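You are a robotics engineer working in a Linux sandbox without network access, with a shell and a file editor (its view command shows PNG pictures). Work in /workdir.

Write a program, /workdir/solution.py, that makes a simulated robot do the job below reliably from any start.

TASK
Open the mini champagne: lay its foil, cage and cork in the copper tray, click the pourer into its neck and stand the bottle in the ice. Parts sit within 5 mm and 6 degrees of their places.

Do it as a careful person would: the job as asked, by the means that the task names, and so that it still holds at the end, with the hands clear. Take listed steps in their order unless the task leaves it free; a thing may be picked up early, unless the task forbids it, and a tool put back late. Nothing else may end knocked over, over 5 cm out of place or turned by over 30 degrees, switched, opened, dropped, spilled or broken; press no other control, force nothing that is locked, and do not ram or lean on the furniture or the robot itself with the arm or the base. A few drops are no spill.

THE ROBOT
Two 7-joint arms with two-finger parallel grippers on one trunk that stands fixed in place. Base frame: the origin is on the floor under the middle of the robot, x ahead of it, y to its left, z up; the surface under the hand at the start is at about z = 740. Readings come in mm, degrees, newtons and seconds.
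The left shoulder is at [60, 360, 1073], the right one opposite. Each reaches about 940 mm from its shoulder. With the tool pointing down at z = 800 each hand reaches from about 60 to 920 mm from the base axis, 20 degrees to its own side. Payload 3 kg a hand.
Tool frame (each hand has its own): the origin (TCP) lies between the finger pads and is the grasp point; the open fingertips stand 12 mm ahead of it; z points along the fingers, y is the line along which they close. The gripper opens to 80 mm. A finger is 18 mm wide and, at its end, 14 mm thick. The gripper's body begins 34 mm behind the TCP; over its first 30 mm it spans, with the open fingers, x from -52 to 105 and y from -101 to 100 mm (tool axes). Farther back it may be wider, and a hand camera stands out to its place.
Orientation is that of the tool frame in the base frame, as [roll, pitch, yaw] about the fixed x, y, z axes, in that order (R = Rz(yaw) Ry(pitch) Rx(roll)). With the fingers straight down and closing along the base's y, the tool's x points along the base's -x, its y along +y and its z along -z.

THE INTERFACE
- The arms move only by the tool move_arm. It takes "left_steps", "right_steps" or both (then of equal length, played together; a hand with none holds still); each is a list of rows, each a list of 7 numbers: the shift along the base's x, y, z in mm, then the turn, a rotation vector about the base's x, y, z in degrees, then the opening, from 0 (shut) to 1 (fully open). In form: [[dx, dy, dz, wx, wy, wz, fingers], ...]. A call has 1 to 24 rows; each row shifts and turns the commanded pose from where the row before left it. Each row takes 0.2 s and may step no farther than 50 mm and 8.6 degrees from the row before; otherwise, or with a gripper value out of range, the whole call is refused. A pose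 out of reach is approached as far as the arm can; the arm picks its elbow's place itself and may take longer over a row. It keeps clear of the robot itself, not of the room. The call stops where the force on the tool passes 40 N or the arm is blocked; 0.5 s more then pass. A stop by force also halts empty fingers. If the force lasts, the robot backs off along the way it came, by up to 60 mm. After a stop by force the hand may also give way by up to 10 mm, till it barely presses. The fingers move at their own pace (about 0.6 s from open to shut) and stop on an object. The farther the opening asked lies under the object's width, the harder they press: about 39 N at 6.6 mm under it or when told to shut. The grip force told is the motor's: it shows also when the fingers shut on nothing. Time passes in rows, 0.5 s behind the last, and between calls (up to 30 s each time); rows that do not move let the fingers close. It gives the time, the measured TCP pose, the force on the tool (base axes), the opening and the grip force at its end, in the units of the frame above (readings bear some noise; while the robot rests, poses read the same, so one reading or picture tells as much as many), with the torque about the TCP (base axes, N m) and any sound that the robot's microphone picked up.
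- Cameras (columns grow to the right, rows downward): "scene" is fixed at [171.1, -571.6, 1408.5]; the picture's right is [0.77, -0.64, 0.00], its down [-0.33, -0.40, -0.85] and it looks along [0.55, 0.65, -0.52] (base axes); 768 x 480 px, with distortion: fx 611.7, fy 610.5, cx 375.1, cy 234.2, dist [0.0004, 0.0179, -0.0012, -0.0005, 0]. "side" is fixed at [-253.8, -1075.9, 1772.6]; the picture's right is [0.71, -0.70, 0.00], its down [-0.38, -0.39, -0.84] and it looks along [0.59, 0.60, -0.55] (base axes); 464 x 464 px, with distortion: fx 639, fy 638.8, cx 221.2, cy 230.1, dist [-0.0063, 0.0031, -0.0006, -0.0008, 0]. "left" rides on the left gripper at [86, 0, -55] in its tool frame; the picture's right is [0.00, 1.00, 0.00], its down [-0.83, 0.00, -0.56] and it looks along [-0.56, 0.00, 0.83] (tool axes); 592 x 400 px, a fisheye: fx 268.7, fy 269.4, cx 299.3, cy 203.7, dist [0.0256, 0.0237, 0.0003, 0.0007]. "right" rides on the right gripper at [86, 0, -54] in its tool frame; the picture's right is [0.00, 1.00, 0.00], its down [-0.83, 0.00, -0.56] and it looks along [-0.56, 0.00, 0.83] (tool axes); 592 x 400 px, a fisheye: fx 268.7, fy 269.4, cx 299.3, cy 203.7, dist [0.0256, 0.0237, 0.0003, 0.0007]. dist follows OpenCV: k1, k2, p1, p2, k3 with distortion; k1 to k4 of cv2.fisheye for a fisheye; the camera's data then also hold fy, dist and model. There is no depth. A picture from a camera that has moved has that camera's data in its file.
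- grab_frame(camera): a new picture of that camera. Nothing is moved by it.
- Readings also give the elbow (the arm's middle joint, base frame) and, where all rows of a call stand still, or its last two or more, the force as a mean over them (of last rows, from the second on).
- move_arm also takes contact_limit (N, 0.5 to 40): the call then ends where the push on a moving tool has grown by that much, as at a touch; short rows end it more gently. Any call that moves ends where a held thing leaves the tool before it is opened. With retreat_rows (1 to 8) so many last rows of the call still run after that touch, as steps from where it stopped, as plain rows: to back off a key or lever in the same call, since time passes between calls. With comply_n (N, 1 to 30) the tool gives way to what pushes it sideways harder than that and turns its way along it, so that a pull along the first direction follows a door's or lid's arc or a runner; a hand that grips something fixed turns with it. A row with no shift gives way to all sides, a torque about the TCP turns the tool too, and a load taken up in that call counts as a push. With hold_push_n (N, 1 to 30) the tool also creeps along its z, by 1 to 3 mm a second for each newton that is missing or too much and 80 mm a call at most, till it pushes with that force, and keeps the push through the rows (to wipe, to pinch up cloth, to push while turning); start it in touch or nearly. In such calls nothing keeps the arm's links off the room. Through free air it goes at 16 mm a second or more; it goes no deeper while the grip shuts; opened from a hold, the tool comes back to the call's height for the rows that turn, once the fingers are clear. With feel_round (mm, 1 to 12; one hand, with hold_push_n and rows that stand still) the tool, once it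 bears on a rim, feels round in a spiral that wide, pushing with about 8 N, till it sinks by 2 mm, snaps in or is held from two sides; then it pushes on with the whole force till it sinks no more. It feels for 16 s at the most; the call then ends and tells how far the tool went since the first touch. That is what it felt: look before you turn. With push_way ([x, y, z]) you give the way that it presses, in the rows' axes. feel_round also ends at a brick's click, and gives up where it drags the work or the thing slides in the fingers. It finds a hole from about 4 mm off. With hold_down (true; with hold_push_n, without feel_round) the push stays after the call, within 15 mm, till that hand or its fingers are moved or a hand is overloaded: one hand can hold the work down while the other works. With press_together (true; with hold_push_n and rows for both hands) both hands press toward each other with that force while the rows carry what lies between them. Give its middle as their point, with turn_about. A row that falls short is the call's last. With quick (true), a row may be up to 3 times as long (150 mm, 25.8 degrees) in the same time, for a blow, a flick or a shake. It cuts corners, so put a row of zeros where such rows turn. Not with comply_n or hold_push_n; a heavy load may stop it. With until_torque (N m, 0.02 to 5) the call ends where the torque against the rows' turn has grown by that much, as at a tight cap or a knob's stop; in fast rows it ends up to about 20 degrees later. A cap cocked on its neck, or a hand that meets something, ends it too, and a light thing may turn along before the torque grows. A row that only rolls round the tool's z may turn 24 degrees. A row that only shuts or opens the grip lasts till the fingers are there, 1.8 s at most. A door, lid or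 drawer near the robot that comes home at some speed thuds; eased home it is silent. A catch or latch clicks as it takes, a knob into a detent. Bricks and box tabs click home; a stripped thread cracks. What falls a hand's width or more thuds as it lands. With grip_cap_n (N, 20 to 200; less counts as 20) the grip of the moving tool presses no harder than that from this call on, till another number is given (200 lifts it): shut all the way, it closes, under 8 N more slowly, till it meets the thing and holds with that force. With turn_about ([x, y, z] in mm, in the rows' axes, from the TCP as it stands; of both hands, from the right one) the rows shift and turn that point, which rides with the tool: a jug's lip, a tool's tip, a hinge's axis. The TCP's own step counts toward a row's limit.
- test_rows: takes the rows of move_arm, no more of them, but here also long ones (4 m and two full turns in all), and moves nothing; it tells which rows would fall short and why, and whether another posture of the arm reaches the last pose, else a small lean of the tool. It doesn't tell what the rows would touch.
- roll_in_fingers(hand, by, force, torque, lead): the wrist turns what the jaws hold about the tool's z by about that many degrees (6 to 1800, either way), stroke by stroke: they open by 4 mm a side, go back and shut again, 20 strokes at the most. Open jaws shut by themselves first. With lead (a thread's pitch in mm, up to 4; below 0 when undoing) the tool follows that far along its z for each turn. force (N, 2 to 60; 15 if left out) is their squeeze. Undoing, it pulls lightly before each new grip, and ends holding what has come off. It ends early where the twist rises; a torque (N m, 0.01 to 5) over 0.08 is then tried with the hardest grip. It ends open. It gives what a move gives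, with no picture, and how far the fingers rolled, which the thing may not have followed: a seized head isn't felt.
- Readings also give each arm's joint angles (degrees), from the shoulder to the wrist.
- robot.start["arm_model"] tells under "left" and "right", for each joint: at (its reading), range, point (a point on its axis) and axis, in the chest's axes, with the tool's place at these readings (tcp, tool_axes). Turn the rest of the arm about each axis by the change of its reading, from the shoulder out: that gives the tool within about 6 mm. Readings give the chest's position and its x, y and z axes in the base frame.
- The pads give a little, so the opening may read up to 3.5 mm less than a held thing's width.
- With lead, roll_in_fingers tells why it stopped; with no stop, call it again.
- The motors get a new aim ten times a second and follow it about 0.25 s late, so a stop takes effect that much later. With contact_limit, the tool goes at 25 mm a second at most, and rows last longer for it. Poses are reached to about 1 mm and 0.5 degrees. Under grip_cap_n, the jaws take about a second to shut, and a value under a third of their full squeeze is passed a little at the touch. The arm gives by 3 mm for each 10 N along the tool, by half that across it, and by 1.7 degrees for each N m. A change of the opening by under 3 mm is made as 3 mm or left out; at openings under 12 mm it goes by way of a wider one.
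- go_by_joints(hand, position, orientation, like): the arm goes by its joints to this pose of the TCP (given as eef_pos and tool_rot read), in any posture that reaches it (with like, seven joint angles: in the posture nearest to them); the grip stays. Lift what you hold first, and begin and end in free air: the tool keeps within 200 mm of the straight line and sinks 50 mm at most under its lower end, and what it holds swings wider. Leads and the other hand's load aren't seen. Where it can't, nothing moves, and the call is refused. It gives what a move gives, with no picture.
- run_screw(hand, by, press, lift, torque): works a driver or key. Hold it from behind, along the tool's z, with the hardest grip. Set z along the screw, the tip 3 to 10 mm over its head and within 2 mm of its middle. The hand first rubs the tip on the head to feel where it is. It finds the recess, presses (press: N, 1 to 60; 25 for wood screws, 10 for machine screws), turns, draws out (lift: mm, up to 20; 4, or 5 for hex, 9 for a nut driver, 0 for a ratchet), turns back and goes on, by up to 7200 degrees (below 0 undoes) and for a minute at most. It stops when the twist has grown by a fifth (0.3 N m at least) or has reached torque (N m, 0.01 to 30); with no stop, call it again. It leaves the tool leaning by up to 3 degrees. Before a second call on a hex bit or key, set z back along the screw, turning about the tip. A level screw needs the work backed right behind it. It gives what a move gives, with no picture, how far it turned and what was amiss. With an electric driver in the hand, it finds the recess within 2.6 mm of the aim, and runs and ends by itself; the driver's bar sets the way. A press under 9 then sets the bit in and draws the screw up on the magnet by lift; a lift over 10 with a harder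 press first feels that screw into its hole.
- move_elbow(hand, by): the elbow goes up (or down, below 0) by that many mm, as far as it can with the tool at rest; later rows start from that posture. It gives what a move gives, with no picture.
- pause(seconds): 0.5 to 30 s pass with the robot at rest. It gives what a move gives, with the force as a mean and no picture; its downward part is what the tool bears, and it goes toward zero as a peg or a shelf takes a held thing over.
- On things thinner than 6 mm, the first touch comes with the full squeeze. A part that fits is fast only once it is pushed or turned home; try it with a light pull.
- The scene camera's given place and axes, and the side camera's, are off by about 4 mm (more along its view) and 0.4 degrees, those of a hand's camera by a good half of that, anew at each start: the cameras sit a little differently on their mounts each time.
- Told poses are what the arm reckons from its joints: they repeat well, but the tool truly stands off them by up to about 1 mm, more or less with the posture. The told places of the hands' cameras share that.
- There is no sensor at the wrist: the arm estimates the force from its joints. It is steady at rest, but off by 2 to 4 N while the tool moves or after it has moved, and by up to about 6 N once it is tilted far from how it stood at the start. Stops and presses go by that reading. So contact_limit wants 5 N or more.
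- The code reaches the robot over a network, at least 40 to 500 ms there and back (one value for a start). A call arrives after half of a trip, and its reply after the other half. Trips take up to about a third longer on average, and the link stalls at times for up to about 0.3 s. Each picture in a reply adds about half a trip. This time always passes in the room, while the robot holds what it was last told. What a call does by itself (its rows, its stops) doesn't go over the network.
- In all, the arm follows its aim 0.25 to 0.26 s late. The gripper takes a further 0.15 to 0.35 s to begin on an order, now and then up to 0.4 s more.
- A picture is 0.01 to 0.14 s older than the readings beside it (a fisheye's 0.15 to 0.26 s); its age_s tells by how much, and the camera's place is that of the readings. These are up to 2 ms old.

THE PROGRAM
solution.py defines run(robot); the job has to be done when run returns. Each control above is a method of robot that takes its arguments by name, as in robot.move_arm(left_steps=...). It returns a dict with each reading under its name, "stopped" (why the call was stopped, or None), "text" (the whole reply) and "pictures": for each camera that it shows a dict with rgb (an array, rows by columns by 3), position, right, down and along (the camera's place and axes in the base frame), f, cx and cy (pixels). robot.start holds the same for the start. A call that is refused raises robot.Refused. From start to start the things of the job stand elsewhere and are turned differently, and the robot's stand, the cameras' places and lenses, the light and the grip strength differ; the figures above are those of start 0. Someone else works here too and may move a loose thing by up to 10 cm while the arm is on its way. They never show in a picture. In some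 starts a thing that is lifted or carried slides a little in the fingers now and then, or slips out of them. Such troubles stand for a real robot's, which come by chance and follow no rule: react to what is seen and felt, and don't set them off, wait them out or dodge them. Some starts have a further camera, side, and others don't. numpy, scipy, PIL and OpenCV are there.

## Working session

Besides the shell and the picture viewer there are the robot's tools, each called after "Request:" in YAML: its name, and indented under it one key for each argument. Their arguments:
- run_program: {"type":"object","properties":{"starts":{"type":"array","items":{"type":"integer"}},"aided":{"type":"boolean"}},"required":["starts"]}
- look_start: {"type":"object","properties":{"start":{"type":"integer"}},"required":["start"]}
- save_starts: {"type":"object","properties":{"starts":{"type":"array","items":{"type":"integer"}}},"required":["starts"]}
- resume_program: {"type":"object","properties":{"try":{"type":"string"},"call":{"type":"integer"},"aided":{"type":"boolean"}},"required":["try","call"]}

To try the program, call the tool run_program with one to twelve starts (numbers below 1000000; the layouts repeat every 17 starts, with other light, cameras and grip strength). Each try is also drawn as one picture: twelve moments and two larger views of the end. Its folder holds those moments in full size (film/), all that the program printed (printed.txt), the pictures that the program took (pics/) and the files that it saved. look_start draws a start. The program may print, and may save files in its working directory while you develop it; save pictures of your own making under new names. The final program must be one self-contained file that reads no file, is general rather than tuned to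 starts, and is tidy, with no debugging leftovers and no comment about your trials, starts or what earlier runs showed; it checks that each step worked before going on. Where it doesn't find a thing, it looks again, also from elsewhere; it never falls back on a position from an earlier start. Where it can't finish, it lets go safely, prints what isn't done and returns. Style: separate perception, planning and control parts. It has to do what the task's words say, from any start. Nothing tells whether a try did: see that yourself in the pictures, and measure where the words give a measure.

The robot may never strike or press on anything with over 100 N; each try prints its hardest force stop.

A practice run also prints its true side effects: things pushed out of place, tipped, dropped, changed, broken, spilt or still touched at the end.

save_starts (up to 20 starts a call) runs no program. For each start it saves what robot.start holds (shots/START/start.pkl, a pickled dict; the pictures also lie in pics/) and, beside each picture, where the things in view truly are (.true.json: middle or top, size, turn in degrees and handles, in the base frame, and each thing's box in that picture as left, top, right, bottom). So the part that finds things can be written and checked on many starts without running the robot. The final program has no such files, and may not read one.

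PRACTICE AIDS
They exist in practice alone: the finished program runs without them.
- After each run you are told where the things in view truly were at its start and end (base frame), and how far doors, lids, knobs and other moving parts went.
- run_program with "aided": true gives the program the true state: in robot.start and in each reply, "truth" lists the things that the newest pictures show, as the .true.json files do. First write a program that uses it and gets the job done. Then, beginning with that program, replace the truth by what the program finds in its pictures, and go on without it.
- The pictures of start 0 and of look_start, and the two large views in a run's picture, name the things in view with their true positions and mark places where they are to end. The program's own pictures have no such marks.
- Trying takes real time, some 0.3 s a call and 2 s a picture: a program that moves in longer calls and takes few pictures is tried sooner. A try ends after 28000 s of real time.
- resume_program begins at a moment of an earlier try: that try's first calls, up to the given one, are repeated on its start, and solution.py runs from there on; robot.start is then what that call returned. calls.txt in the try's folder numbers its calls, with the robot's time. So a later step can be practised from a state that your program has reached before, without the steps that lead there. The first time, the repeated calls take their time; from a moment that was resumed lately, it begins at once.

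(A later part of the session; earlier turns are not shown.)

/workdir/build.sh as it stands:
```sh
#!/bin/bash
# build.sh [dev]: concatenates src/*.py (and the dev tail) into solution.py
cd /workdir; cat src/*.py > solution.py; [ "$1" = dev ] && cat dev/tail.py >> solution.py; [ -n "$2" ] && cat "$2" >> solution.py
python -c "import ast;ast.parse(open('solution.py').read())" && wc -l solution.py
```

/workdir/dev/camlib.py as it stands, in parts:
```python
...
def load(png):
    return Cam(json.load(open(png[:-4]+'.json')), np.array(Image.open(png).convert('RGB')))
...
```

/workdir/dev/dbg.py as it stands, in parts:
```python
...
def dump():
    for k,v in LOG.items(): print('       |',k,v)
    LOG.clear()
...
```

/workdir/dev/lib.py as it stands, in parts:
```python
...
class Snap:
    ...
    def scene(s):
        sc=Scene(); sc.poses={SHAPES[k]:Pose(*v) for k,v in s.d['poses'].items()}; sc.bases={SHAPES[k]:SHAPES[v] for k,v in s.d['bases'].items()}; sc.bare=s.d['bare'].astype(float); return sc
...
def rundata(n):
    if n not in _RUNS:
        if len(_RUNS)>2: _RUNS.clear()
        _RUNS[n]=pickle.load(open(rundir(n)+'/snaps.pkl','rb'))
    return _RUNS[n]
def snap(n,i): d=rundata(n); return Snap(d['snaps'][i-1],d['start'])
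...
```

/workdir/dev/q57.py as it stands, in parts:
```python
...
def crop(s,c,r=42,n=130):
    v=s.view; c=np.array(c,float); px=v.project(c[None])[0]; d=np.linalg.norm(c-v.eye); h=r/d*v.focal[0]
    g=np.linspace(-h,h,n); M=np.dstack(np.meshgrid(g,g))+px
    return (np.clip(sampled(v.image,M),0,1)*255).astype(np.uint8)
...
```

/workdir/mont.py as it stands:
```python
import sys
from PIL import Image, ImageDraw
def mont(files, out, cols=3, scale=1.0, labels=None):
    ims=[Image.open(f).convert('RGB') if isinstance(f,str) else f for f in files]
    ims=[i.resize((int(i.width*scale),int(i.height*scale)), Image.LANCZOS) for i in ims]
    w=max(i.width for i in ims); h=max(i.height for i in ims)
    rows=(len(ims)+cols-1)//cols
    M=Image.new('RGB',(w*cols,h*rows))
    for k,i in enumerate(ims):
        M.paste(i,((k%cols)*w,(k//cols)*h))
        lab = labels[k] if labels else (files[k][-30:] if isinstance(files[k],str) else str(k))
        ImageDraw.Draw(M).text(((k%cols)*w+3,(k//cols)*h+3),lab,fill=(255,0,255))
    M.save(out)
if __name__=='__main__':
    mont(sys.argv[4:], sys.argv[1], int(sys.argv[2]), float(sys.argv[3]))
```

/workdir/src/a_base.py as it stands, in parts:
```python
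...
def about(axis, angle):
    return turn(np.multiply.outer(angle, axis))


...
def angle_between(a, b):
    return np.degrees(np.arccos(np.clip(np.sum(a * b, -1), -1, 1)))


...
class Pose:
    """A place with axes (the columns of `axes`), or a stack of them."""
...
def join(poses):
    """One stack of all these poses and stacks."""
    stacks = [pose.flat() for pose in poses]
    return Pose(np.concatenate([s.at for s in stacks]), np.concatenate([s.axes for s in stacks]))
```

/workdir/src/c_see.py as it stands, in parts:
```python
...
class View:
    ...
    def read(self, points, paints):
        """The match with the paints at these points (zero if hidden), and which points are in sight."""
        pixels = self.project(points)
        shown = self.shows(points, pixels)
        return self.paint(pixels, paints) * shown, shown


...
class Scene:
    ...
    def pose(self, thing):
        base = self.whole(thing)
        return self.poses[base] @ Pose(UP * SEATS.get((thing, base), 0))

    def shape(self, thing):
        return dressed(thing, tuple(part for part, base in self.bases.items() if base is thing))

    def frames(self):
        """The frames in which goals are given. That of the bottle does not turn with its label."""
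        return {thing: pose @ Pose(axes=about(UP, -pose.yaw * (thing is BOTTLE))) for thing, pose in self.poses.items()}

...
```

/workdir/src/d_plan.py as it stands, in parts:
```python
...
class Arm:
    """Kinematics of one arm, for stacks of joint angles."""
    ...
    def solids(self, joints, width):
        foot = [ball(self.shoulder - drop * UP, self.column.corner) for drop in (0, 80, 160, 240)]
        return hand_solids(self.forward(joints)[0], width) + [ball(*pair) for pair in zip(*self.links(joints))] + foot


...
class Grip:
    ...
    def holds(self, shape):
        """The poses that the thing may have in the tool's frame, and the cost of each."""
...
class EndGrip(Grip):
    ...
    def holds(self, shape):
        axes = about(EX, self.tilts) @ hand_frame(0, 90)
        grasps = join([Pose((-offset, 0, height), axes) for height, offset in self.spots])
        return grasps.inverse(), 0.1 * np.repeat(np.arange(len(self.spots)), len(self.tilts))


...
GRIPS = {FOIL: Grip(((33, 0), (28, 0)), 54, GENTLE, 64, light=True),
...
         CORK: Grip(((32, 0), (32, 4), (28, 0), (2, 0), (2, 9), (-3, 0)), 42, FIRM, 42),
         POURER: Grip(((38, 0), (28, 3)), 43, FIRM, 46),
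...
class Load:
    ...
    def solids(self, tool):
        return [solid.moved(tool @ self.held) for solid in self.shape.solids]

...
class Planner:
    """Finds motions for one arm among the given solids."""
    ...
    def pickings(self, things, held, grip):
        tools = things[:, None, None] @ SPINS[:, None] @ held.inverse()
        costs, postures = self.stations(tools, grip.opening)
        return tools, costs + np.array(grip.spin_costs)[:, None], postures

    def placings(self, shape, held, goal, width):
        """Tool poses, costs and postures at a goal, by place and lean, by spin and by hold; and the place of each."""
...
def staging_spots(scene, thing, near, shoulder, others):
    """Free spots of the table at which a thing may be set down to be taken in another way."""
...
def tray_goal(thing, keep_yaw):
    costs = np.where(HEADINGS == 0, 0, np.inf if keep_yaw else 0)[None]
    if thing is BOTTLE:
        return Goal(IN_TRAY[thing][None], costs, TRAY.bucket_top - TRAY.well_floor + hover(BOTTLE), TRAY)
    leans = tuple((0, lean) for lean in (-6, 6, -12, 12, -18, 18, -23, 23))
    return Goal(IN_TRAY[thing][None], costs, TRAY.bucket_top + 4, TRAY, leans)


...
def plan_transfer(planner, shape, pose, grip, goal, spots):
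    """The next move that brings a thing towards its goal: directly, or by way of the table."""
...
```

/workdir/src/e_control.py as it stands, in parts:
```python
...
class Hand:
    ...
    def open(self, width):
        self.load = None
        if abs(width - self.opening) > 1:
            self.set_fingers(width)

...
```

```bash
cd /workdir; sed -n 60,630p src/d_plan.py
```

```text
            tool, points, axes = self.forward(joints)
            miss = np.concatenate([goal.at - tool.at, 3.5 * turn_of(goal.axes @ np.swapaxes(tool.axes, -1, -2))], -1)
            slopes = np.concatenate([np.cross(axes, tool.at[..., None, :] - points), 200 * axes], -1)
            inverse = slopes @ np.linalg.inv(np.swapaxes(slopes, -1, -2) @ slopes + 30 * np.eye(6))
            step = (inverse @ miss[..., None])[..., 0]
            if swing is not None:
                elbow, wrist = points[..., 3, :] - self.shoulder, unit(points[..., 5, :] - self.shoulder)
                inward = self.inward * unit(np.cross(UP, wrist))
                pull = np.sum(np.cross(axes, elbow[..., None, :]) * inward[..., None, :], -1) * (np.arange(7) < 3)
                pull = pull - (inverse @ (np.swapaxes(slopes, -1, -2) @ pull[..., None]))[..., 0]
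                lack = swing * np.linalg.norm(np.cross(elbow, wrist), axis=-1) - np.sum(elbow * inward, -1)
                step = step + pull * (lack / (np.sum(pull * pull, -1) + 5000))[..., None]
            step = np.degrees(step)
            joints = joints + step * 20 / np.maximum(np.abs(step).max(-1, keepdims=True), 20)
            joints = np.clip(joints, self.low, self.high)
        return joints, np.linalg.norm(miss, axis=-1)

    def near(self, joints, goal):
        """The posture for a goal that is nearest to the given one, with the elbow in its usual place."""
        return self.approach(self.approach(joints, goal, 22, self.swing)[0], goal, 4)[0]

    def solve(self, goals):
        """A natural posture for each goal, and its strain (infinite if out of reach)."""
        joints = np.tile([70 * self.swing, 35, -70 * self.swing, 100, 0, 60, 0], (len(goals), 1))
        now = self.forward(joints[0])[0]
        swing = wrap(bearing(goals.at - 200 * goals.z - self.shoulder) - bearing(now.at - self.shoulder))
        joints[:, 0] += swing * self.axes[0, 2]
        now, _, axes = self.forward(joints)
        middle = (self.low[6] + self.high[6]) / 2
        roll = np.sum(turn_of(goals.axes @ np.swapaxes(now.axes, -1, -2)) * axes[:, 6], -1)
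        joints[:, 6] = middle + 0.8 * wrap(roll - middle)
        joints, miss = self.approach(self.near(joints, goals), goals, 1)
        return joints, np.where(miss < 1, self.strain(joints), np.inf)

    def track(self, joints, path):
        """The postures that rows along `path` lead to, and the worst strain among them."""
        postures, worst = [], 0.0
        for goal in path:
            reached, miss = self.approach(joints, goal, 4)
            worst = max(worst, self.strain(reached))
            if miss > 1.5 or np.abs(reached - joints).max() > 25 or worst == np.inf:
                return None, np.inf
            postures.append(joints := reached)
        return np.array(postures), worst

    def strain(self, joints):
        """Zero for an easy posture; grows near the joints' ends, at full stretch and near shunned postures."""
        low, high = self.low.copy(), self.high.copy()
        low[3], high[5] = 28.0, 150.0
        room = np.minimum(joints - low, high - joints)
        doubt = sum(2 * ramp(np.abs(joints - posture).max(-1), 30, 5) for posture in self.shunned)
        return np.where(room.min(-1) < 7, np.inf, np.sum(np.maximum(1 - room / 28, 0) ** 2, -1) + doubt)

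    def links(self, joints):
        """Balls that cover the arm from the elbow to the wrist: centres and radii."""
        tool, points, axes = self.forward(joints)
        elbow, wrist, along, across = points[..., 3, :], points[..., 5, :], axes[..., 4, :], axes[..., 5, :]
        back = along * np.sign(np.sum(along * (elbow - wrist), -1, keepdims=True))
        balls = [(elbow + 58 * axes[..., 3, :], 60), (elbow - 58 * axes[..., 3, :], 60),
                 (points[..., 2, :] * 0.8 + self.shoulder * 0.2, 65),
                 (wrist + 300 * back, 65), (wrist + 215 * back, 62),
                 (wrist + 150 * back - 70 * across, 45), (wrist + 80 * back - 80 * across, 45),
                 (wrist - 70 * across, 60), (wrist, 58), (tool.at - 215 * tool.z, 52)]
        return np.stack([centre for centre, _ in balls], -2), np.array([radius for _, radius in balls], float)

    def solids(self, joints, width):
        foot = [ball(self.shoulder - drop * UP, self.column.corner) for drop in (0, 80, 160, 240)]
        return hand_solids(self.forward(joints)[0], width) + [ball(*pair) for pair in zip(*self.links(joints))] + foot


def clearance(solids, tools, skin, floor=TABLE - 1.5):
    """The least distance from the solids and the table to points that ride with each of the tool poses."""
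    points = tools.place(skin)
    low, high = points.min(1), points.max(1)
    least = np.minimum(low[:, 2] - floor, FAR)
    for solid in solids:
        bottom, top = solid.bounds()
        near = (np.maximum(low - top, bottom - high).max(1) < least) & (least > 0)
        if near.any():
            least[near] = np.minimum(least[near], solid.distance(points[near]).min(1))
    return least


BODY_SKIN = np.concatenate([solid.skin(9 if solid.bounds()[1][2] > -60 else 15) for solid in HAND_BODY])
BODY_SKIN = BODY_SKIN[np.min([solid.distance(BODY_SKIN) for solid in HAND_BODY], axis=0) > -0.5]
FINGER_ROOM = 5.0       # fingers need less room than the rest: they work next to things


@cache
def finger_skin(width):
    return np.concatenate([solid.skin(9) for solid in fingers(width)])


def hand_gap(solids, tools, width):
    """How much room the hand has at each of these poses."""
    if len(tools) > 200:
        return np.concatenate([hand_gap(solids, tools[i:i + 200], width) for i in range(0, len(tools), 200)])
    finger_gap = clearance(solids, tools, finger_skin(width))
    return np.minimum(clearance(solids, tools, BODY_SKIN), finger_gap + FINGER_ROOM * (finger_gap >= LEAST_GAP))


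def crowding(gap):
    return np.where(gap < LEAST_GAP, np.inf, 2 * np.maximum(1 - gap / ROOMY_GAP, 0) ** 2)


def sweep(a, b, long_way=False, shift=ROW_SHIFT, angle=ROW_TURN):
    """Poses from a to b that turn about the vertical and tilt about the closing line."""
    spin = wrap(bearing(b.axes[:, 1]) - bearing(a.axes[:, 1]))
    spin -= 360 * np.sign(spin) * long_way
    rest = turn_of((about(UP, spin) @ a.axes).T @ b.axes)
    rows = max(np.linalg.norm(b.at - a.at) / shift, (abs(spin) + np.linalg.norm(rest)) / angle)
    if rows < 1e-4:
        return []
    share = np.linspace(0, 1, int(np.ceil(rows)) + 1)[1:]
    axes = about(UP, share * spin) @ a.axes @ turn(np.outer(share, rest))
    return list(Pose(a.at + np.outer(share, b.at - a.at), axes))


def at_least(pose, height):
    return pose.shifted(UP * max(height - pose.at[2], 0))


def backed(tool, by):
    return tool.shifted(-by * tool.z)


def most_slide(shape):
    """How far a load may slide down in the fingers. It then touches down early."""
    return 20.0 if shape in SMALL else 32.0


def hover(shape):
    """How high a load is carried at the least."""
    return most_slide(shape) + 5


@dataclass(frozen=True)
class Grip:
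    """How a thing is taken and carried."""
    spots: tuple        # height on its axis and offset of the TCP towards the hand, the best first
    opening: float
    squeezes: tuple     # the next is used when the fingers have slid off
    lift: float         # how far it is raised before it is carried off
    standoff: float = 50.0
    tilts: tuple = tuple(np.arange(-180, 180, 7.5))
    spin_costs: tuple = (0.0,) * len(HEADINGS)      # for each of SPINS about the thing's axis
    blind_tilts: tuple = (0, 0)     # between these, the camera cannot tell how the thing is turned
    light: bool = False     # the thing is squeezed only to loosen it, and is then carried in a light grip
    slide_off: float = 0.0  # how far the open fingers rise before they back off, lest a clinging pad drag the thing

    def width(self, shape, height):
        """How far apart the fingers are when they hold the thing at this height."""
        return 2 * shape.radius_at(height + np.linspace(-7, 7, 8)).max()

    @cache
    def holds(self, shape):
        """The poses that the thing may have in the tool's frame, and the cost of each."""
        poses, costs = [], []
        for rank, (height, offset) in enumerate(self.spots):
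            for tilt in self.tilts:
                grasp = Pose((-offset * np.sign(tilt), 0, height), hand_frame(0, tilt))[None]
                pads = grasp.place(finger_skin(self.width(shape, height)))[0]
                fits = np.min(level_distance(pads, 0) - np.interp(pads[:, 2], shape.heights, shape.radii, 0, 0)) > -1
                gap = clearance(shape.solids, grasp, BODY_SKIN, -np.inf)[0]
                if fits and gap > LEAST_GAP and (20 < abs(tilt) < 160 or not offset):
                    poses.append(grasp.inverse())
                    blind = self.blind_tilts[0] < tilt < self.blind_tilts[1]
                    costs.append(0.1 * rank + crowding(2 * gap) / 4 + blind)
        return join(poses), np.array(costs)


class EndGrip(Grip):
    """A grip on the two ends of a thing that lies too close to another to be taken by its sides."""

    def width(self, shape, height):
        return shape.length

    def holds(self, shape):
        axes = about(EX, self.tilts) @ hand_frame(0, 90)
        grasps = join([Pose((-offset, 0, height), axes) for height, offset in self.spots])
        return grasps.inverse(), 0.1 * np.repeat(np.arange(len(self.spots)), len(self.tilts))


def fits_between(width, reading):
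    """Whether fingers with this reading may be holding something of this width."""
    return -4.5 < reading - width < 2.5


GENTLE, FIRM = (20, 26, 32, 200), (200,)
# A wire of the cage would dig into a pad and stick to it.
OFF_THE_WIRES = tuple(np.interp(np.abs(HEADINGS % 90 - 45), (5, 15, 25, 35), (8, 3, 0.2, 0)))
GRIPS = {FOIL: Grip(((33, 0), (28, 0)), 54, GENTLE, 64, light=True),
         CAGE: Grip(((29, 0), (29, 4)), 47, FIRM, 56, spin_costs=OFF_THE_WIRES, blind_tilts=(-85, -26)),
         CORK: Grip(((32, 0), (32, 4), (28, 0), (2, 0), (2, 9), (-3, 0)), 42, FIRM, 42),
         POURER: Grip(((38, 0), (28, 3)), 43, FIRM, 46),
         BOTTLE: Grip(((166, 0),), 54, FIRM, hover(BOTTLE), standoff=70)}
END_GRIPS = {thing: EndGrip(((thing.length / 2, 9), (thing.length / 2, 12)), thing.length + 12, GENTLE, 45,
                            tilts=(-90, 90), light=thing is FOIL) for thing in SMALL}
BODY_GRIP = Grip(((83, 1),), FULL_OPENING, FIRM, hover(BOTTLE), standoff=75, tilts=(-90,), slide_off=35)
WALL_GRIP = Grip(((80, 46),), 52, FIRM, 0, standoff=110, tilts=(-30, -15, 0, 15, 30))     # on the bucket's wall


@dataclass
class Load:
    """A thing in the hand."""
    shape: Round
    held: Pose      # in the tool's frame
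    grip: Grip
    base: Round = None      # what it was taken off

    @property
    def height(self):
        """Where on its axis it is held."""
        return self.held.inverse().at[2]

    def gap(self, solids, tools):
        heights = np.linspace(0, self.shape.length, 3 + int(self.shape.length // 12))
        rings = np.concatenate([RING[::5] * self.shape.radius_at(h) + UP * h for h in heights])
        sunk = join([tools, tools.shifted((10 - most_slide(self.shape)) * UP)])
        return clearance(solids, sunk, self.held.place(rings), floor=TABLE - ROOMY_GAP)

    def solids(self, tool):
        return [solid.moved(tool @ self.held) for solid in self.shape.solids]

    def slid(self, width):
        """The load as it must have slid along its axis for the fingers to be this far apart."""
        heights = self.height, *np.arange(self.shape.length)
        fitting = [height for height in heights if fits_between(self.grip.width(self.shape, height), width)]
        slide = min((self.height - height for height in fitting), key=abs, default=0)
        return replace(self, held=self.held @ Pose(UP * slide))


@dataclass(eq=False)
class Goal:
    """The poses at which a thing may be put, in the frame of the thing `anchor` (or of the robot)."""
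    places: Pose
    costs: np.ndarray   # for each place, and for each of SPINS by which the thing is turned off it
    rise: float         # from how far above it the thing is lowered
    anchor: object = None
    leans: tuple = ()   # ways in which it may be let go leaning: angles across and along the closing line


@dataclass
class Transfer:
    """How a thing is taken for the way to a goal."""
    load: Load
    goal: Goal
    pick: Pose
    posture: np.ndarray     # of the arm as it waits and looks before the pick
    cost: float


def travel(first, last):
    """The cost of going from one posture to another; a wrist that has to flip over makes it dear."""
    return np.sum(((last - first) / (300, 300, 300, 300, 150, 300, 280)) ** 2, -1)


def leant(tools, shape, places, lean):
    """Tool poses that tip a standing thing over the edge of its lower end."""
    along = unit(tools.axes[..., 1] * (1, 1, 0))
    way = unit(lean[0] * np.cross(along, UP) + lean[1] * along)
    end = 0 if places.flat().z[0, 2] > 0 else -1
    pivot = places.at + places.z * shape.heights[end] + shape.radii[end] * way
    return Pose(pivot, turn(np.cross(UP, way) * np.hypot(*lean))) @ tools.shifted(-pivot)


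class Planner:
    """Finds motions for one arm among the given solids."""

    def __init__(self, arm, solids, frames=None):
        self.arm, self.solids, self.frames = arm, solids + [arm.column], frames or {}

    def places(self, goal):
        return self.frames.get(goal.anchor, Pose()) @ goal.places

    def arm_gap(self, postures):
        centres, radii = self.arm.links(postures)
        gaps = [centres[..., 2] - TABLE] + [solid.distance(centres) for solid in self.solids]
        berths = [(solid.distance(centres[..., -2:, :]) - BERTHS).min(-1) for solid in self.solids if solid.pad]
        return np.min([(np.min(gaps, axis=0) - radii).min(-1), *berths], axis=0)

    def outreach(self, postures):
        """How deep the arm reaches into the room at the robot's sides."""
        centres, radii = self.arm.links(postures)
        return np.max([radii - side.distance(centres) for side in SIDES], axis=(0, -1))

    def rate(self, tools, width):
        """The cost of each tool pose, and a posture for it."""
        cost, postures = np.full(len(tools), np.inf), np.zeros((len(tools), 7))
        free = np.linalg.norm(backed(tools, 207).at - self.arm.shoulder, axis=1) < 820
        if free.any():
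            cost[free] = crowding(hand_gap(self.solids, tools[free], width))
        free = np.isfinite(cost)
        if free.any():
            postures[free], strain = self.arm.solve(tools[free])
            cost[free] += strain + crowding(self.arm_gap(postures[free]) / 2)
            cost[free] += crowding(LEAST_GAP - self.outreach(postures[free]) / 4)
        return cost, postures

    def follow(self, joints, path, width, load=None, spare=0.0):
        """The cost of a path from this posture, and the posture at its end."""
        if not path:
            return 0.0, joints
< truncated lines 304-328 >
...< (height - low) / 400 + 0.5:
                    return best
        return best

    def swing_clear(self, joints, goal, width):
        """Whether the arm can go straight by its joints from one posture to the other."""
        if self.arm.strain(goal) >= 2:
            return False
        postures = np.linspace(joints, goal, 3 + int(np.abs(goal - joints).max() / 4))
        tools, outreach = self.arm.forward(postures)[0], self.outreach(postures)
        straight = np.linspace(tools.at[0], tools.at[-1], len(postures))
        return (np.linalg.norm(tools.at - straight, axis=1).max() < 170
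                and tools.at[:, 2].min() > straight[:, 2].min() - 35
                and outreach.max() < max(outreach[0] + 1, 0)
                and self.arm_gap(postures).min() > SWING_GAP and hand_gap(self.solids, tools, width).min() > SWING_GAP)

    def swings(self, first, last, width, choices):
        """Postures by which the arm can swing from one posture to the other, or None; `choices` stops are tried."""
        if self.swing_clear(first, last, width):
            return [last]
        chance = np.random.default_rng(0)
        stops = first + chance.uniform(-0.1, 1.1, (1500, 1)) * (last - first)
        stops += chance.normal(0, (30, 15, 8, 15, 20, 15, 15), (1500, 7))
        stops += chance.normal(0, 25, (1500, 1)) * (1, 0, -1, 0, 0, 0, 0)
        stops = stops[np.isfinite(self.arm.strain(stops)) & (self.outreach(stops) < max(self.outreach(first), 0))]
        stops = stops[np.argsort(np.linalg.norm(stops - first, axis=1) + np.linalg.norm(stops - last, axis=1))]
        early, late = [], []
        for stop in stops[:choices]:
            leaves, arrives = self.swing_clear(first, stop, width), self.swing_clear(stop, last, width)
            if leaves and arrives:
                return [stop, last]
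            for a, b in [(stop, b) for b in late[:8] if leaves] + [(a, stop) for a in early[:8] if arrives]:
                if self.swing_clear(a, b, width):
                    return [a, b, last]
            early += [stop] * int(leaves)
            late += [stop] * int(arrives)

    def ways_out(self, joints, width):
        """Paths from this posture into free air, each with the posture at its end."""
        tool = self.arm.forward(joints)[0]
        home = unit((self.arm.shoulder - tool.at) * (1, 1, 0))
        for height, back in ((220, 0), (280, 0), (280, 70), (160, 0), (340, 70),
                             (220, 100), (340, 150), (280, -70), (0, 0)):
            high = at_least(tool, TABLE + height)
            end = high.shifted(back * home)
            if hand_gap(self.solids, end[None], width)[0] > SWING_GAP:
                for path in (sweep(tool, high) + sweep(high, end), sweep(tool, end)):
                    cost, posture = self.follow(joints, path, width)
                    if cost < np.inf and self.arm_gap(posture) > SWING_GAP:
                        yield path, posture
                        break

    def retreat(self, joints, width):
        """The short straight path that takes an empty hand into the freest air."""
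        tool, best = self.arm.forward(joints)[0], (-np.inf, [])
        for way in unit(lattice(*[(0, -1, 1)] * 3)):
            path = sweep(tool, tool.shifted(80 * way)) or [tool]
            cost, posture = self.follow(joints, path, width)
            if cost < np.inf:
                room = min(self.arm_gap(posture), 80) + 2 * hand_gap(self.solids, path[-1][None], width)[0]
                best = max(best, (room / 40 - cost - self.arm.strain(posture), path), key=lambda choice: choice[0])
        return best[1]

    def journey(self, joints, posture, width):
        """How an empty hand gets into a posture: legs that are lists of poses, or postures to swing to."""
        if self.arm.swing and joints[1] < 1:
            # The elbow is behind the shoulder; it comes over the top while the arm is turned inward.
            stops = [np.array([*arm, 0, 70, joints[6]]) for arm in ((-15, -20, 78, 128), (77, 3, -5, 124))]
            if all(self.swing_clear(a, b, width) for a, b in zip([joints] + stops, stops)):
                return stops + self.journey(stops[-1], posture, width)
        start, goal = self.arm.forward(joints)[0], self.arm.forward(posture)[0]
        cost, path, reached = self.route(joints, start, goal, width)
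        if cost < 2.5 and np.abs(reached - posture).max() < (8 if self.arm.swing else 20):
            return [path]
        pairs = list(product(*[islice(self.ways_out(end, width), 3) for end in (joints, posture)]))
        for choices in (0, 500):
            for (leaving, first), (arriving, last) in pairs[::4] if choices else pairs:
                if stops := self.swings(first, last, width, choices):
                    return [leaving, *stops, arriving[-2::-1] + [goal]]
        if path is None:
            raise NoWay(f'the {self.arm.side} arm has no clear way')
        return [path]

    def stations(self, tools, width):
        """Costs and postures for tool poses by thing, by spin about the thing's axis and by hold.

        Where the thing lies on its side, only the spins with a level closing line count.
        """
        slant = np.abs(tools.axes[..., 2, 1])
        level = (slant < slant.min(1, keepdims=True) + 0.02) & (tools.z[..., 2] < 0.05)
        costs, postures = np.full(level.shape, np.inf), np.zeros(level.shape + (7,))
        costs[level], postures[level] = self.rate(tools[level], width)
        costs += 0.5 * (1 + tools.z[..., 2])
        if self.arm.side == 'left':     # it comes from its own side and leaves the middle to the right arm
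            costs += 3 * (1 - tools.z @ towards(-55))
        return costs, postures

    def pickings(self, things, held, grip):
        tools = things[:, None, None] @ SPINS[:, None] @ held.inverse()
        costs, postures = self.stations(tools, grip.opening)
        return tools, costs + np.array(grip.spin_costs)[:, None], postures

    def placings(self, shape, held, goal, width):
        """Tool poses, costs and postures at a goal, by place and lean, by spin and by hold; and the place of each."""
        places = self.places(goal)[:, None, None]
        level = places @ SPINS[:, None] @ held.inverse()
        variants = [level] + [leant(level, shape, places, lean) for lean in goal.leans]
        tools = Pose(np.concatenate([v.at for v in variants]), np.concatenate([v.axes for v in variants]))
        leaning = np.repeat([0] + [0.2 + np.hypot(*lean) / 14 for lean in goal.leans], len(places))
        foot = (CAMERA.inverse() @ held).at - goal.rise * (tools.axes @ CAMERA.axes)[..., 2, :]
        unseen = angle_between(unit(foot), UP) > 42
        costs, postures = self.stations(tools, width)
        sites = np.tile(np.arange(len(places)), len(variants))
        return tools, costs + leaning[:, None, None] + 1.5 * unseen, postures, sites

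    def onward(self, shape, grip, things, goal):
        """For each pose of a thing and each of SPINS: the cost of bringing it from there to the goal."""
        held, hold_costs = grip.holds(shape)
        picking = self.pickings(things, held, grip)[1]
        usable, count = np.isfinite(picking).any((0, 1)), len(HEADINGS)
        if not usable.any():
            return np.full((len(things), count), np.inf)
        _, placing, _, sites = self.placings(shape, held[usable], goal, grip.opening)
        after = np.array([np.min(placing + np.roll(goal.costs[sites], spin, 1)[..., None], (0, 1))
                          for spin in range(count)])
        picking = (picking + hold_costs)[..., usable]
        return np.array([np.min(np.roll(picking, -spin, 1) + after, (1, 2)) for spin in range(count)]).T

    def carriage(self, joints, start, place, load, rise):
        """The cost of carrying a load to a place and leaving it there, and the way to above that place."""
        width, above = load.grip.opening, place.shifted(rise * UP)
        cost, path, joints = self.route(joints, start, above, width, load)
        for leg in (sweep(above, place, shift=20), sweep(place, backed(place, load.grip.standoff), shift=20)):
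            if cost < np.inf:
                more, joints = self.follow(joints, leg, width)
                cost = max(cost, more)
        return cost, path

    def transfer(self, shape, pose, grip, goal):
        """The best way to take a thing for this goal, or None."""
        held, hold_costs = grip.holds(shape)
        picks, pick_costs, postures = (a[0] for a in self.pickings(pose[None], held, grip))
        for hold in np.flatnonzero(np.isfinite(pick_costs).any(0)):
            shut = finger_skin(grip.width(shape, held[hold].inverse().at[2]) - 3)
            pick_costs[clearance(self.solids, picks[:, hold], shut) < 0, hold] = np.inf
        usable = np.flatnonzero(np.isfinite(pick_costs).any(0))
        if not len(usable):
            return None
        places, place_costs, end_postures, sites = self.placings(shape, held[usable], goal, grip.opening)
        spin, hold = np.nonzero(np.isfinite(pick_costs))
        site, end_spin, end_hold = np.nonzero(np.isfinite(place_costs))
        i, j = np.nonzero(hold[:, None] == usable[end_hold])
        picks, places = picks[spin, hold], places[site, end_spin, end_hold]
        costs = (pick_costs[spin, hold] + hold_costs[hold])[i] + place_costs[site, end_spin, end_hold][j]
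        costs += travel(postures[spin, hold][i], end_postures[site, end_spin, end_hold][j])
        costs += goal.costs[sites[site[j]], end_spin[j] - spin[i]]
        best, tried = None, {}
        for k in np.argsort(costs)[:np.isfinite(costs).sum()]:
            if sum(tried.values()) >= 60 or (best and (costs[k] > best.cost - 0.3 or sum(tried.values()) >= 16)):
                break
            ends = ('pick', i[k]), ('place', j[k])
            if any(tried.get(end, 0) >= 2 for end in ends):
                continue
            tried.update({end: tried.get(end, 0) + 1 for end in ends})
            pick, posture, load = picks[i[k]], postures[spin[i[k]], hold[i[k]]], Load(shape, held[hold[i[k]]], grip)
            lifted = pick.shifted(grip.lift * UP)
            reach_cost, waiting = self.follow(posture, sweep(pick, backed(pick, grip.standoff), shift=17), grip.opening)
            lift_cost, raised = self.follow(posture, sweep(pick, lifted), grip.opening)
            if reach_cost + lift_cost < np.inf:
                carry_cost, _ = self.carriage(raised, lifted, places[j[k]], load, goal.rise)
                cost = costs[k] + max(reach_cost, lift_cost, carry_cost) / 2
                if cost < (best.cost if best else np.inf):
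                    best = Transfer(replace(load, held=pick.inverse() @ pose), goal, pick, waiting, cost)
        return best

    def delivery(self, joints, tool, load, goal):
        """Where the held thing is to be let go, in the goal's frame, and the way to above there."""
        places, costs, postures, sites = self.placings(load.shape, load.held[None], goal, load.grip.opening)
        places, costs = places.flat(), (costs + goal.costs[sites, :, None] + travel(joints, postures)).ravel()
        best = np.inf, None, None
        for k in np.argsort(costs)[:min(np.isfinite(costs).sum(), 14)]:
            if costs[k] < best[0] - 0.3:
                cost, path = self.carriage(joints, tool, places[k], load, goal.rise)
                best = min(best, (costs[k] + cost / 2, places[k] @ load.held, path), key=lambda way: way[0])
        if best[0] == np.inf:
            raise NoWay(f'there is no clear way to put down the {load.shape.name}')
        return self.frames.get(goal.anchor, Pose()).inverse() @ best[1], best[2]

    def sidesteps(self, joints, tool, load, steps):
        """The paths for those of the steps that the hand can make with its load."""
        paths = (sweep(tool, tool.shifted(step)) for step in steps)
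        return (path for path in paths if self.follow(joints, path, load.grip.opening, load)[0] < np.inf)

    def tow(self, tray, place):
        """The best way to take the tray by its bucket for sliding it to another place, or None."""
        (height, radius), width = WALL_GRIP.spots[0], WALL_GRIP.opening
        headings, tilts, sides = lattice(HEADINGS, WALL_GRIP.tilts, (-90, 90)).T
        grasps = Pose(radius * towards(headings + sides) + (TRAY.bucket_x, 0, height), hand_frame(headings, tilts))
        grasps = grasps[clearance(TRAY.solids, grasps, BODY_SKIN, -np.inf) > 2 * LEAST_GAP]
        picks, ends = tray @ grasps, place @ grasps
        (costs, postures), (end_costs, _) = self.rate(picks, width), self.rate(ends, width)
        # The fingers pass on little torque, so they should be on the line of the friction under the tray.
        start, end = (pose.place(TRAY.weight_centre[None])[0] for pose in (tray, place))
        arc = TRAY.bearing_radius * np.radians(wrap(place.yaw - tray.yaw))
        moment = TRAY.bearing_radius * arc + np.cross(start - picks.at, end - start)[:, 2]
        lever = moment / np.hypot(level_distance(start, end), arc)
        costs += end_costs + (lever / 30) ** 2 + 1 + picks.z[:, 2]
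        for k in np.argsort(costs)[:min(np.isfinite(costs).sum(), 30)]:
            rise, waiting = self.follow(postures[k], sweep(picks[k], backed(picks[k], WALL_GRIP.standoff)), width)
            path = sweep(picks[k], ends[k]) + sweep(ends[k], backed(ends[k], WALL_GRIP.standoff))
            slide, _ = self.follow(postures[k], path, width)
            if rise + slide < np.inf:
                return Transfer(Load(TRAY, grasps[k].inverse(), WALL_GRIP), None, picks[k], waiting, costs[k])

    def lookout(self, target, distance, used, fronts):
        """A posture from which the camera sees the target: from one of `fronts`, and away from the places used."""
        headings, tilts = lattice(HEADINGS, (25, 10, -10, -35, -60)).T
        axes = hand_frame(headings, tilts) @ CAMERA.axes
        cameras = Pose(target - distance * axes[..., 2], axes)
        costs, postures = self.rate(cameras @ CAMERA.inverse(), FULL_OPENING)
        for solid in self.solids:
            costs += 3 * np.array([solid.entry(camera.at, camera.z) < distance - 30 for camera in cameras])
        for eye in used:
            costs += 2 * ramp(np.linalg.norm(cameras.at - eye, axis=1), distance / 2, 0)
        costs += (angle_between(-cameras.z[:, None], fronts).min(1) / 40) ** 2
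        if costs.min() == np.inf:
            raise NoWay('there is no place to look from')
        return postures[costs.argmin()]


def spread_out(costs, count, apart):
    """The indices of the cheapest points of AREA that lie at least `apart` from each other."""
    costs, chosen = costs.copy(), []
    while len(chosen) < count and costs.min() < np.inf:
        chosen.append(costs.argmin())
        costs[level_distance(AREA, AREA[chosen[-1]]) < apart] = np.inf
    return np.array(chosen, int)


def shortfall(value, wanted, scale):
    return np.maximum((wanted - value) / scale, 0) ** 2


def free_spin(places, costs, rise, anchor=None):
```

```bash
cd /workdir; ./build.sh dev >/dev/null; sed -n 362,390p src/d_plan.py; cd dev; export OMP_NUM_THREADS=1 OPENBLAS_NUM_THREADS=1; cat > e_.py <<'E'
exec(open('lib.py').read())
r=pickle.load(open('/workdir/runs/067_start189/reading.pkl','rb'))
s=snap((66,189),len(rundata((66,189))['snaps'])); sc=s.scene(); st=s.st
print({k.name:(v.at,round(v.yaw)) for k,v in sc.poses.items()},sc.bases.keys())
tray=Pose((766,-83,TABLE),about(UP,-51)); sc.poses[TRAY]=tray
for p in PARTS: sc.poses[p]=tray@IN_TRAY[p]
sc.poses[BOTTLE]=Pose((585,142,TABLE),about(UP,29))
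L,R=Arm(st,'left'),Arm(st,'right'); ql=np.array(r['left_joint angles'])
pickle.dump((r,),open('/tmp/r189.pkl','wb'))
def plan(ls):
    P=Planner(R,sc.solids(BOTTLE)+ls,sc.frames())
    spots=staging_spots(sc,BOTTLE,sc.pose(BOTTLE).at,R.shoulder,P.solids)
    t=time.time(); g=tray_goal(BOTTLE,True)
    tr=plan_transfer(P,sc.shape(BOTTLE),sc.pose(BOTTLE),GRIPS[BOTTLE],g,spots)
    print('spots',np.array(spots),'\n',tr and (tr.cost,tr.goal.anchor and 'tray',tr.pick.at,tr.pick.z),round(time.time()-t))
    held,hc=GRIPS[BOTTLE].holds(sc.shape(BOTTLE)); _,pc,_=P.pickings(sc.pose(BOTTLE)[None],held,GRIPS[BOTTLE]); print('picks',np.isfinite(pc).sum(), 'tilts',[int(round(angle_between(h.z,-UP))) for h in held])
    pl=P.placings(sc.shape(BOTTLE),held,g,54)[1]; print('places',np.isfinite(pl).sum())
    for k in range(len(held)):
        a=np.isfinite(pc[0,:,k]); b=np.isfinite(pl[0,:,k])
        if a.any() or b.any(): print(k,''.join('#' if x else '.' for x in a),''.join('#' if x else '.' for x in b))
plan(L.solids(ql,80)); plan([])
E
python e_.py
```

```text
            return 0.0, joints
        postures, cost = self.arm.track(joints, path)
        if postures is None:
            return np.inf, None
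        tools = join(path)
        gap = min(hand_gap(self.solids, tools, width).min(), self.arm_gap(postures).min() / 2)
        if load:
            gap = min(gap, load.gap(self.solids, tools).min())
        if self.outreach(postures).max() > max(self.outreach(joints), 0):
            return np.inf, None
        return cost + crowding(gap - spare), postures[-1]

    def route(self, joints, start, goal, width, load=None):
        """The lowest good way through the air: its cost, its poses and the posture at its end."""
        best = np.inf, None, None
        spin = wrap(bearing(goal.axes[:, 1]) - bearing(start.axes[:, 1]))
        low, high = sorted((start.at[2], goal.at[2]))
        for long_way in (False, True)[:1 + (abs(spin) > 50)]:
            for height in (low, (low + high) / 2, high, high + 40, high + 100, high + 170):
                a, b = at_least(start, height), at_least(goal, height)
                path = sweep(start, a) + sweep(a, b, long_way) + sweep(b, goal)
                cost, posture = self.follow(joints, path, width, load, spare=1.5)
                cost += (height - low) / 400 + long_way * 0.3
                if cost < best[0]:
                    best = cost, path, posture
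                if best[0] < (height - low) / 400 + 0.5:
                    return best
        return best

{'tray': (array([ 734.87, -171.86,  740.  ]), -50), 'leaflet': (array([961.03, -40.64, 740.  ]), -91), 'stand': (array([584.54, -40.43, 740.  ]), 0), 'foil': (array([ 788.02, -179.59,  744.  ]), 10), 'cage': (array([ 814.66, -230.34,  744.  ]), -50), 'cork': (array([ 750.37, -244.1 ,  778.  ]), -171), 'bottle': (array([ 699.27, -132.33,  756.72]), -50)} dict_keys([<__main__.Round object at 0x7f6946b556e0>])
spots [[ 585.  142.  740.]
 [ 600. -220.  740.]
 [ 640. -280.  740.]
 [ 600. -340.  740.]] 
 None 23
picks 88 tilts [98, 90, 82, 75, 68, 60, 53, 60, 68, 75, 82, 90, 98]
places 127
1 ......................#######....... .................#.######...#######.
2 .....................#########...... .................########...########
3 .....................#########...... ................#########..#########
4 .....................#########...... ................#########..#########
5 .......................########..... ................#########..#########
6 ................##....#########..... #...............####################
7 .....########....................... .....#.....#######..................
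8 .....#######........................ ...........#######..................
9 .....#######........................ ...........#######..................
10 .....#######........................ ....................................
11 .....######......................... ....................................
spots [[ 585.  142.  740.]
 [ 600. -220.  740.]
 [ 640. -280.  740.]
 [ 600. -340.  740.]] 
 (np.float64(0.7598001494179737), 'tray', array([585., 142., 906.]), array([-0.6 ,  0.52, -0.61])) 0
picks 144 tilts [98, 90, 82, 75, 68, 60, 53, 60, 68, 75, 82, 90, 98]
places 128
1 ..........########....#######....... .................########...#######.
2 ..........#########..#########...... .................########...########
3 ..........#########..#########...... ................#########..#########
4 ..........#########..#########...... ................#########..#########
5 .........#########...##########..... ................#########..#########
6 .........#########.############..... #...............####################
7 .....########....................... .....#.....#######..................
8 .....#######........................ ...........#######..................
9 .....#######........................ ...........#######..................
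10 .....#######........................ ....................................
11 .....######......................... ....................................
```

```bash
cd /workdir; python - <<'E'
from PIL import Image
from mont import mont
R='runs/065_start191/pics/'
a=Image.open(R+'120_right.png').crop((220,110,380,370)).resize((640,1040),Image.BICUBIC)
b=Image.open(R+'125_right.png').crop((220,110,380,370)).resize((640,1040),Image.BICUBIC)
mont([a,b],'view/a.png',2,0.9)
E
grep -l "cage came along" runs/*/printed.txt; for f in runs/0[4-6]*/log.txt; do n=$(awk '/approach foil/{s=1} /approach cage/{exit} s&&/heard.*pop/{c+=gsub(/pop/,"pop")} END{print c+0}' $f); [ "$n" != 1 ] && echo -n "$(basename $(dirname $f)):$n "; done; echo; ls runs/0[4-6]*/log.txt | wc -l
```

```text
040_start117:2 040_start119:2 040_start122:2 048_start112:2 048_start116:0 048_start128:2 050_start113:2 056_start116:0 058_start147:2 060_start112:2 061_start158:0 062_start163:2 
90
--
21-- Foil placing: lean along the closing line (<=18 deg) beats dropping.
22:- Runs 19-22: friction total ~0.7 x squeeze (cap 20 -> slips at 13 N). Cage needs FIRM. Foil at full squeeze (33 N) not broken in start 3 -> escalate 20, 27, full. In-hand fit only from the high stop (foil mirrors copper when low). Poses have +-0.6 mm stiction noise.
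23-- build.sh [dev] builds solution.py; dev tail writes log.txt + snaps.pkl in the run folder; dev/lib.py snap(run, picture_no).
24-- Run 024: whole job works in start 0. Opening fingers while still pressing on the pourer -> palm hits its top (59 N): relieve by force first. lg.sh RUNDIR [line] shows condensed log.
```

View /workdir/view/a.png

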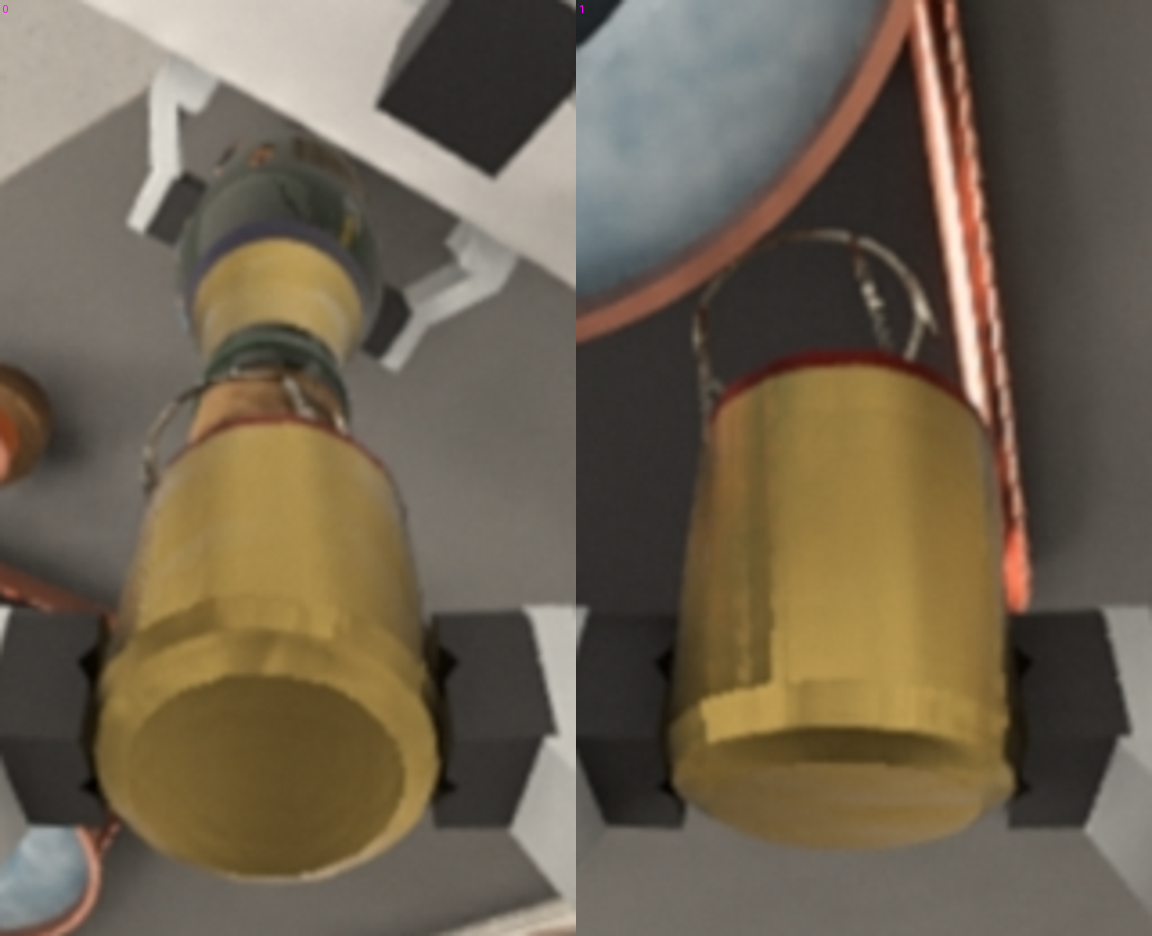

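```bash
cd /workdir; for r in 050_start113 058_start147 060_start112 062_start163; do echo "== $r"; awk '/approach foil/{s=1} s&&/picture/{c++} s{print} c==1{exit}' runs/$r/log.txt | sed -E 's/ q\[[^]]*\]//; s/  +/ /g' | cut -c1-150 | awk 'NR>3' | grep -v "^ #[0-9]* [0-9]*s r 1 \[.*w4[0-9]" ; done | head -120
```

```text
== 050_start113
 #38 96s r 1 {'grip_cap_n': 20} [581. 129.6 943.9] h-50 t-16 l-0 F[-0.7 1.9 -0.2] w34.6/17 
 #39 98s r 1 {'grip_cap_n': 20} [581. 129.6 943.9] h-50 t-16 l-0 F[-0.9 1.7 -0.3] w34.6/16 
 #40 99s r 2 [580.9 129.4 944.4] h-50 t-16 l-0 F[ 0.6 1.4 -6.8] w34.6/17 
 #41 100s r 2 [581.1 129.6 946.1] h-50 t-15 l-0 F[ 1.2 1.1 -10.1] w34.6/17 
 #42 101s r 2 [580.8 129.7 947.5] h-50 t-15 l-0 F[ 1.2 0.3 -13.9] w34.6/17 
 #43 103s r 2 [581.5 129.7 955. ] h-50 t-16 l-0 F[-0.1 1.8 -0.4] w34.6/17 heard: pop
 #44 105s r 1 [581.5 130. 956.3] h-50 t-16 l-0 F[-1.1 2.2 0.5] w53.6/0 
 #45 106s r 3 [580.8 129.6 943.4] h-50 t-16 l-0 F[0.2 0.8 0.2] w53.6/0 
 #47 110s r 1 [580.8 129.6 943.2] h-50 t-16 l-0 F[0. 0.2 0.2] w33.8/39 stopped in row 1 (right hand): the held thing left the tool; the commanded pose
 #48 113s r 14 [ 581.1 129.2 1008.3] h-50 t-16 l-0 F[-0.7 0.8 -0.1] w31.7/30 heard: pop
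 delivery 12 (0.2s)
 #49 117s r 12 [ 797.9 -113.8 876.6] h-76 t-15 l-0 F[-0.3 -1.6 0.1] w31.7/30 
 #51 picture 8 right
== 058_start147
 #38 94s r 1 {'grip_cap_n': 20} [579.3 129.2 943.2] h-50 t-16 l-0 F[ 1. -0.5 -0.8] w34.0/18 
 #39 94s r 1 {'grip_cap_n': 20} [579.3 129.2 943.2] h-50 t-16 l-0 F[ 0.9 -0.4 -0.5] w34.0/18 
 #40 95s r 2 [578.9 128.6 943.8] h-50 t-16 l-0 F[ 2.1 -0.3 -6.7] w34.0/18 
 #41 96s r 2 [579.3 129. 945.8] h-50 t-15 l-0 F[ 1.3 0.1 -12.1] w34.0/18 
 #42 98s r 2 [579. 129.4 952.2] h-50 t-16 l-0 F[-1. -0.9 0.6] w33.1/18 heard: pop, pop
 #43 100s r 1 [579. 129.4 952.1] h-50 t-16 l-0 F[-1. -0.9 0.7] w54.1/0 
 #44 101s r 2 [578.9 129. 942.8] h-50 t-16 l-0 F[-0.7 -0.8 0.8] w54.1/0 
 #47 104s r 1 [579.2 129.2 943.2] h-50 t-16 l-0 F[-0.3 -0.1 0.8] w35.1/0 
 #49 107s r 1 [579.3 129.2 943.1] h-50 t-16 l-1 F[-0.3 -0.2 1. ] w34.6/0 
 #51 109s r 1 [579.4 129.2 943. ] h-50 t-16 l-1 F[-0.3 -0.2 1.1] w34.3/1 
 #53 111s r 1 [578.9 129.1 943.2] h-50 t-16 l-0 F[0.3 0.3 1.2] w33.9/2 
 #54 115s r 14 [ 579.1 128.9 1007.1] h-50 t-15 l-0 F[ 0.4 -0.2 -0.3] w33.9/2 
 #55 119s r 17 [ 732. -336. 903.4] h-39 t22 l36 F[-0.6 0.4 -2.5] w33.9/2 
 #56 120s r 1 [ 731.9 -336. 903.2] h-39 t22 l36 F[-0.7 0. -2.8] w53.9/0 heard: thud
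 FORCED DROP foil [ 731.9 -336. 903.2] h-39 t22 l36
 !! foil MOVED by [-2. -1. 0.] now [ 744. -323. 757.] yaw 8.0 tilt 90
 journey [28] (0.0s)
 #58 129s r 24 [ 663.9 -375.7 880.2] h-134 t-47 l6 F[-0.2 1.1 -2.4] w53.9/0 
 #59 131s r 5 [ 649.1 -383.8 875.7] h-150 t-60 l0 F[-0.8 2.1 -2.7] w53.9/0 
 #61 picture 8 right
== 060_start112
 #41 80s r 1 {'grip_cap_n': 20} [579.2 121.2 943.5] h-40 t-15 l-0 F[-0.9 -1.8 -0.3] w33.9/19 
 #42 81s r 2 [579.7 121.4 944. ] h-40 t-15 l-0 F[ 0.4 -1.9 -7. ] w33.9/19 
 #43 82s r 2 [579.3 121.6 945.4] h-40 t-15 l-0 F[ 2.1 -2.1 -11.8] w33.9/19 
 #44 83s r 2 [579.3 121.6 952.8] h-40 t-15 l-0 F[ 0.6 -0.1 -0.3] w33.9/19 heard: pop, pop
 #45 84s r 1 [579.2 121.5 952.3] h-40 t-15 l-0 F[ 0.6 0.1 -0.1] w53.8/0 
 #46 86s r 2 [580.1 121.1 943.5] h-40 t-15 l-0 F[ 0.1 -1. -0.2] w53.8/0 
 #48 93s r 1 [579.7 121.5 943.3] h-40 t-15 l-0 F[ 0.5 -1. -0.3] w35.1/0 
 #50 96s r 1 [579.7 121.5 943.4] h-40 t-15 l-0 F[ 0.3 -1.1 -0.1] w34.7/2 
 #52 98s r 1 [579.7 121.6 943.4] h-40 t-15 l-0 F[ 0.3 -1.1 -0.1] w34.3/4 
 #53 102s r 14 [ 579.3 121.2 1007.4] h-40 t-15 l-0 F[-0.4 -2. -0.4] w34.3/4 
 #54 103s r 2 [ 609.9 94.7 1007.7] h-40 t-16 l-0 F[ 0. -0.6 -1.8] w34.3/4 
 #56 picture 9 right
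== 062_start163
 #38 79s r 1 {'grip_cap_n': 20} [579.6 119.2 943.6] h-51 t-15 l0 F[ 0. 1.1 -0.3] w33.7/21 
 #39 80s r 2 [579.6 119. 944.1] h-51 t-15 l0 F[ 0.1 1. -6.9] w33.7/22 
 #40 81s r 2 [579.5 119.7 949.8] h-51 t-15 l-0 F[-0.1 2.4 -1.2] w33.3/21 heard: pop, pop
 #41 82s r 1 [579.4 119.2 949.5] h-51 t-15 l-0 F[ 0.7 1.9 -0.2] w54.4/0 
 #42 83s r 2 [579.4 119.2 942.9] h-51 t-15 l-0 F[0.3 0.8 0.2] w54.4/0 
 #44 86s r 1 [579.5 119.3 943.1] h-51 t-15 l-0 F[0.5 0.9 0.4] w34.3/0 
 #46 88s r 1 [579.5 119.4 943.1] h-51 t-15 l-0 F[0.4 0.8 0.3] w34.3/1 
 #48 91s r 1 [580.1 119. 943.2] h-51 t-15 l-0 F[ 0.6 1.2 -0.2] w33.3/38 
 #49 92s r 1 [580.1 119. 943.2] h-51 t-15 l-0 F[ 0.6 1.2 -0.3] w33.3/38 
 #51 95s r 1 [580.1 119.1 943.1] h-51 t-15 l-0 F[ 0.6 1.3 -0.2] w34.3/1 
 #53 97s r 1 [580.1 119.1 943.1] h-51 t-15 l-0 F[ 0.7 1.3 -0.3] w33.3/8 
 #55 100s r 1 [580.1 119.1 943.1] h-51 t-15 l-0 F[ 0.6 1.3 -0.3] w34.3/1 
 #57 102s r 1 [580.1 119.1 943.1] h-51 t-15 l-0 F[ 0.7 1.2 -0.2] w34.0/2 
 #58 106s r 14 [ 580. 118.8 1008. ] h-51 t-15 l0 F[ 0.1 2.3 -1.3] w34.0/3 
 #59 107s r 2 [ 604.4 88.9 1007.6] h-51 t-15 l0 F[-1.3 2.1 -1.8] w34.0/2 
 #61 picture 8 right
```

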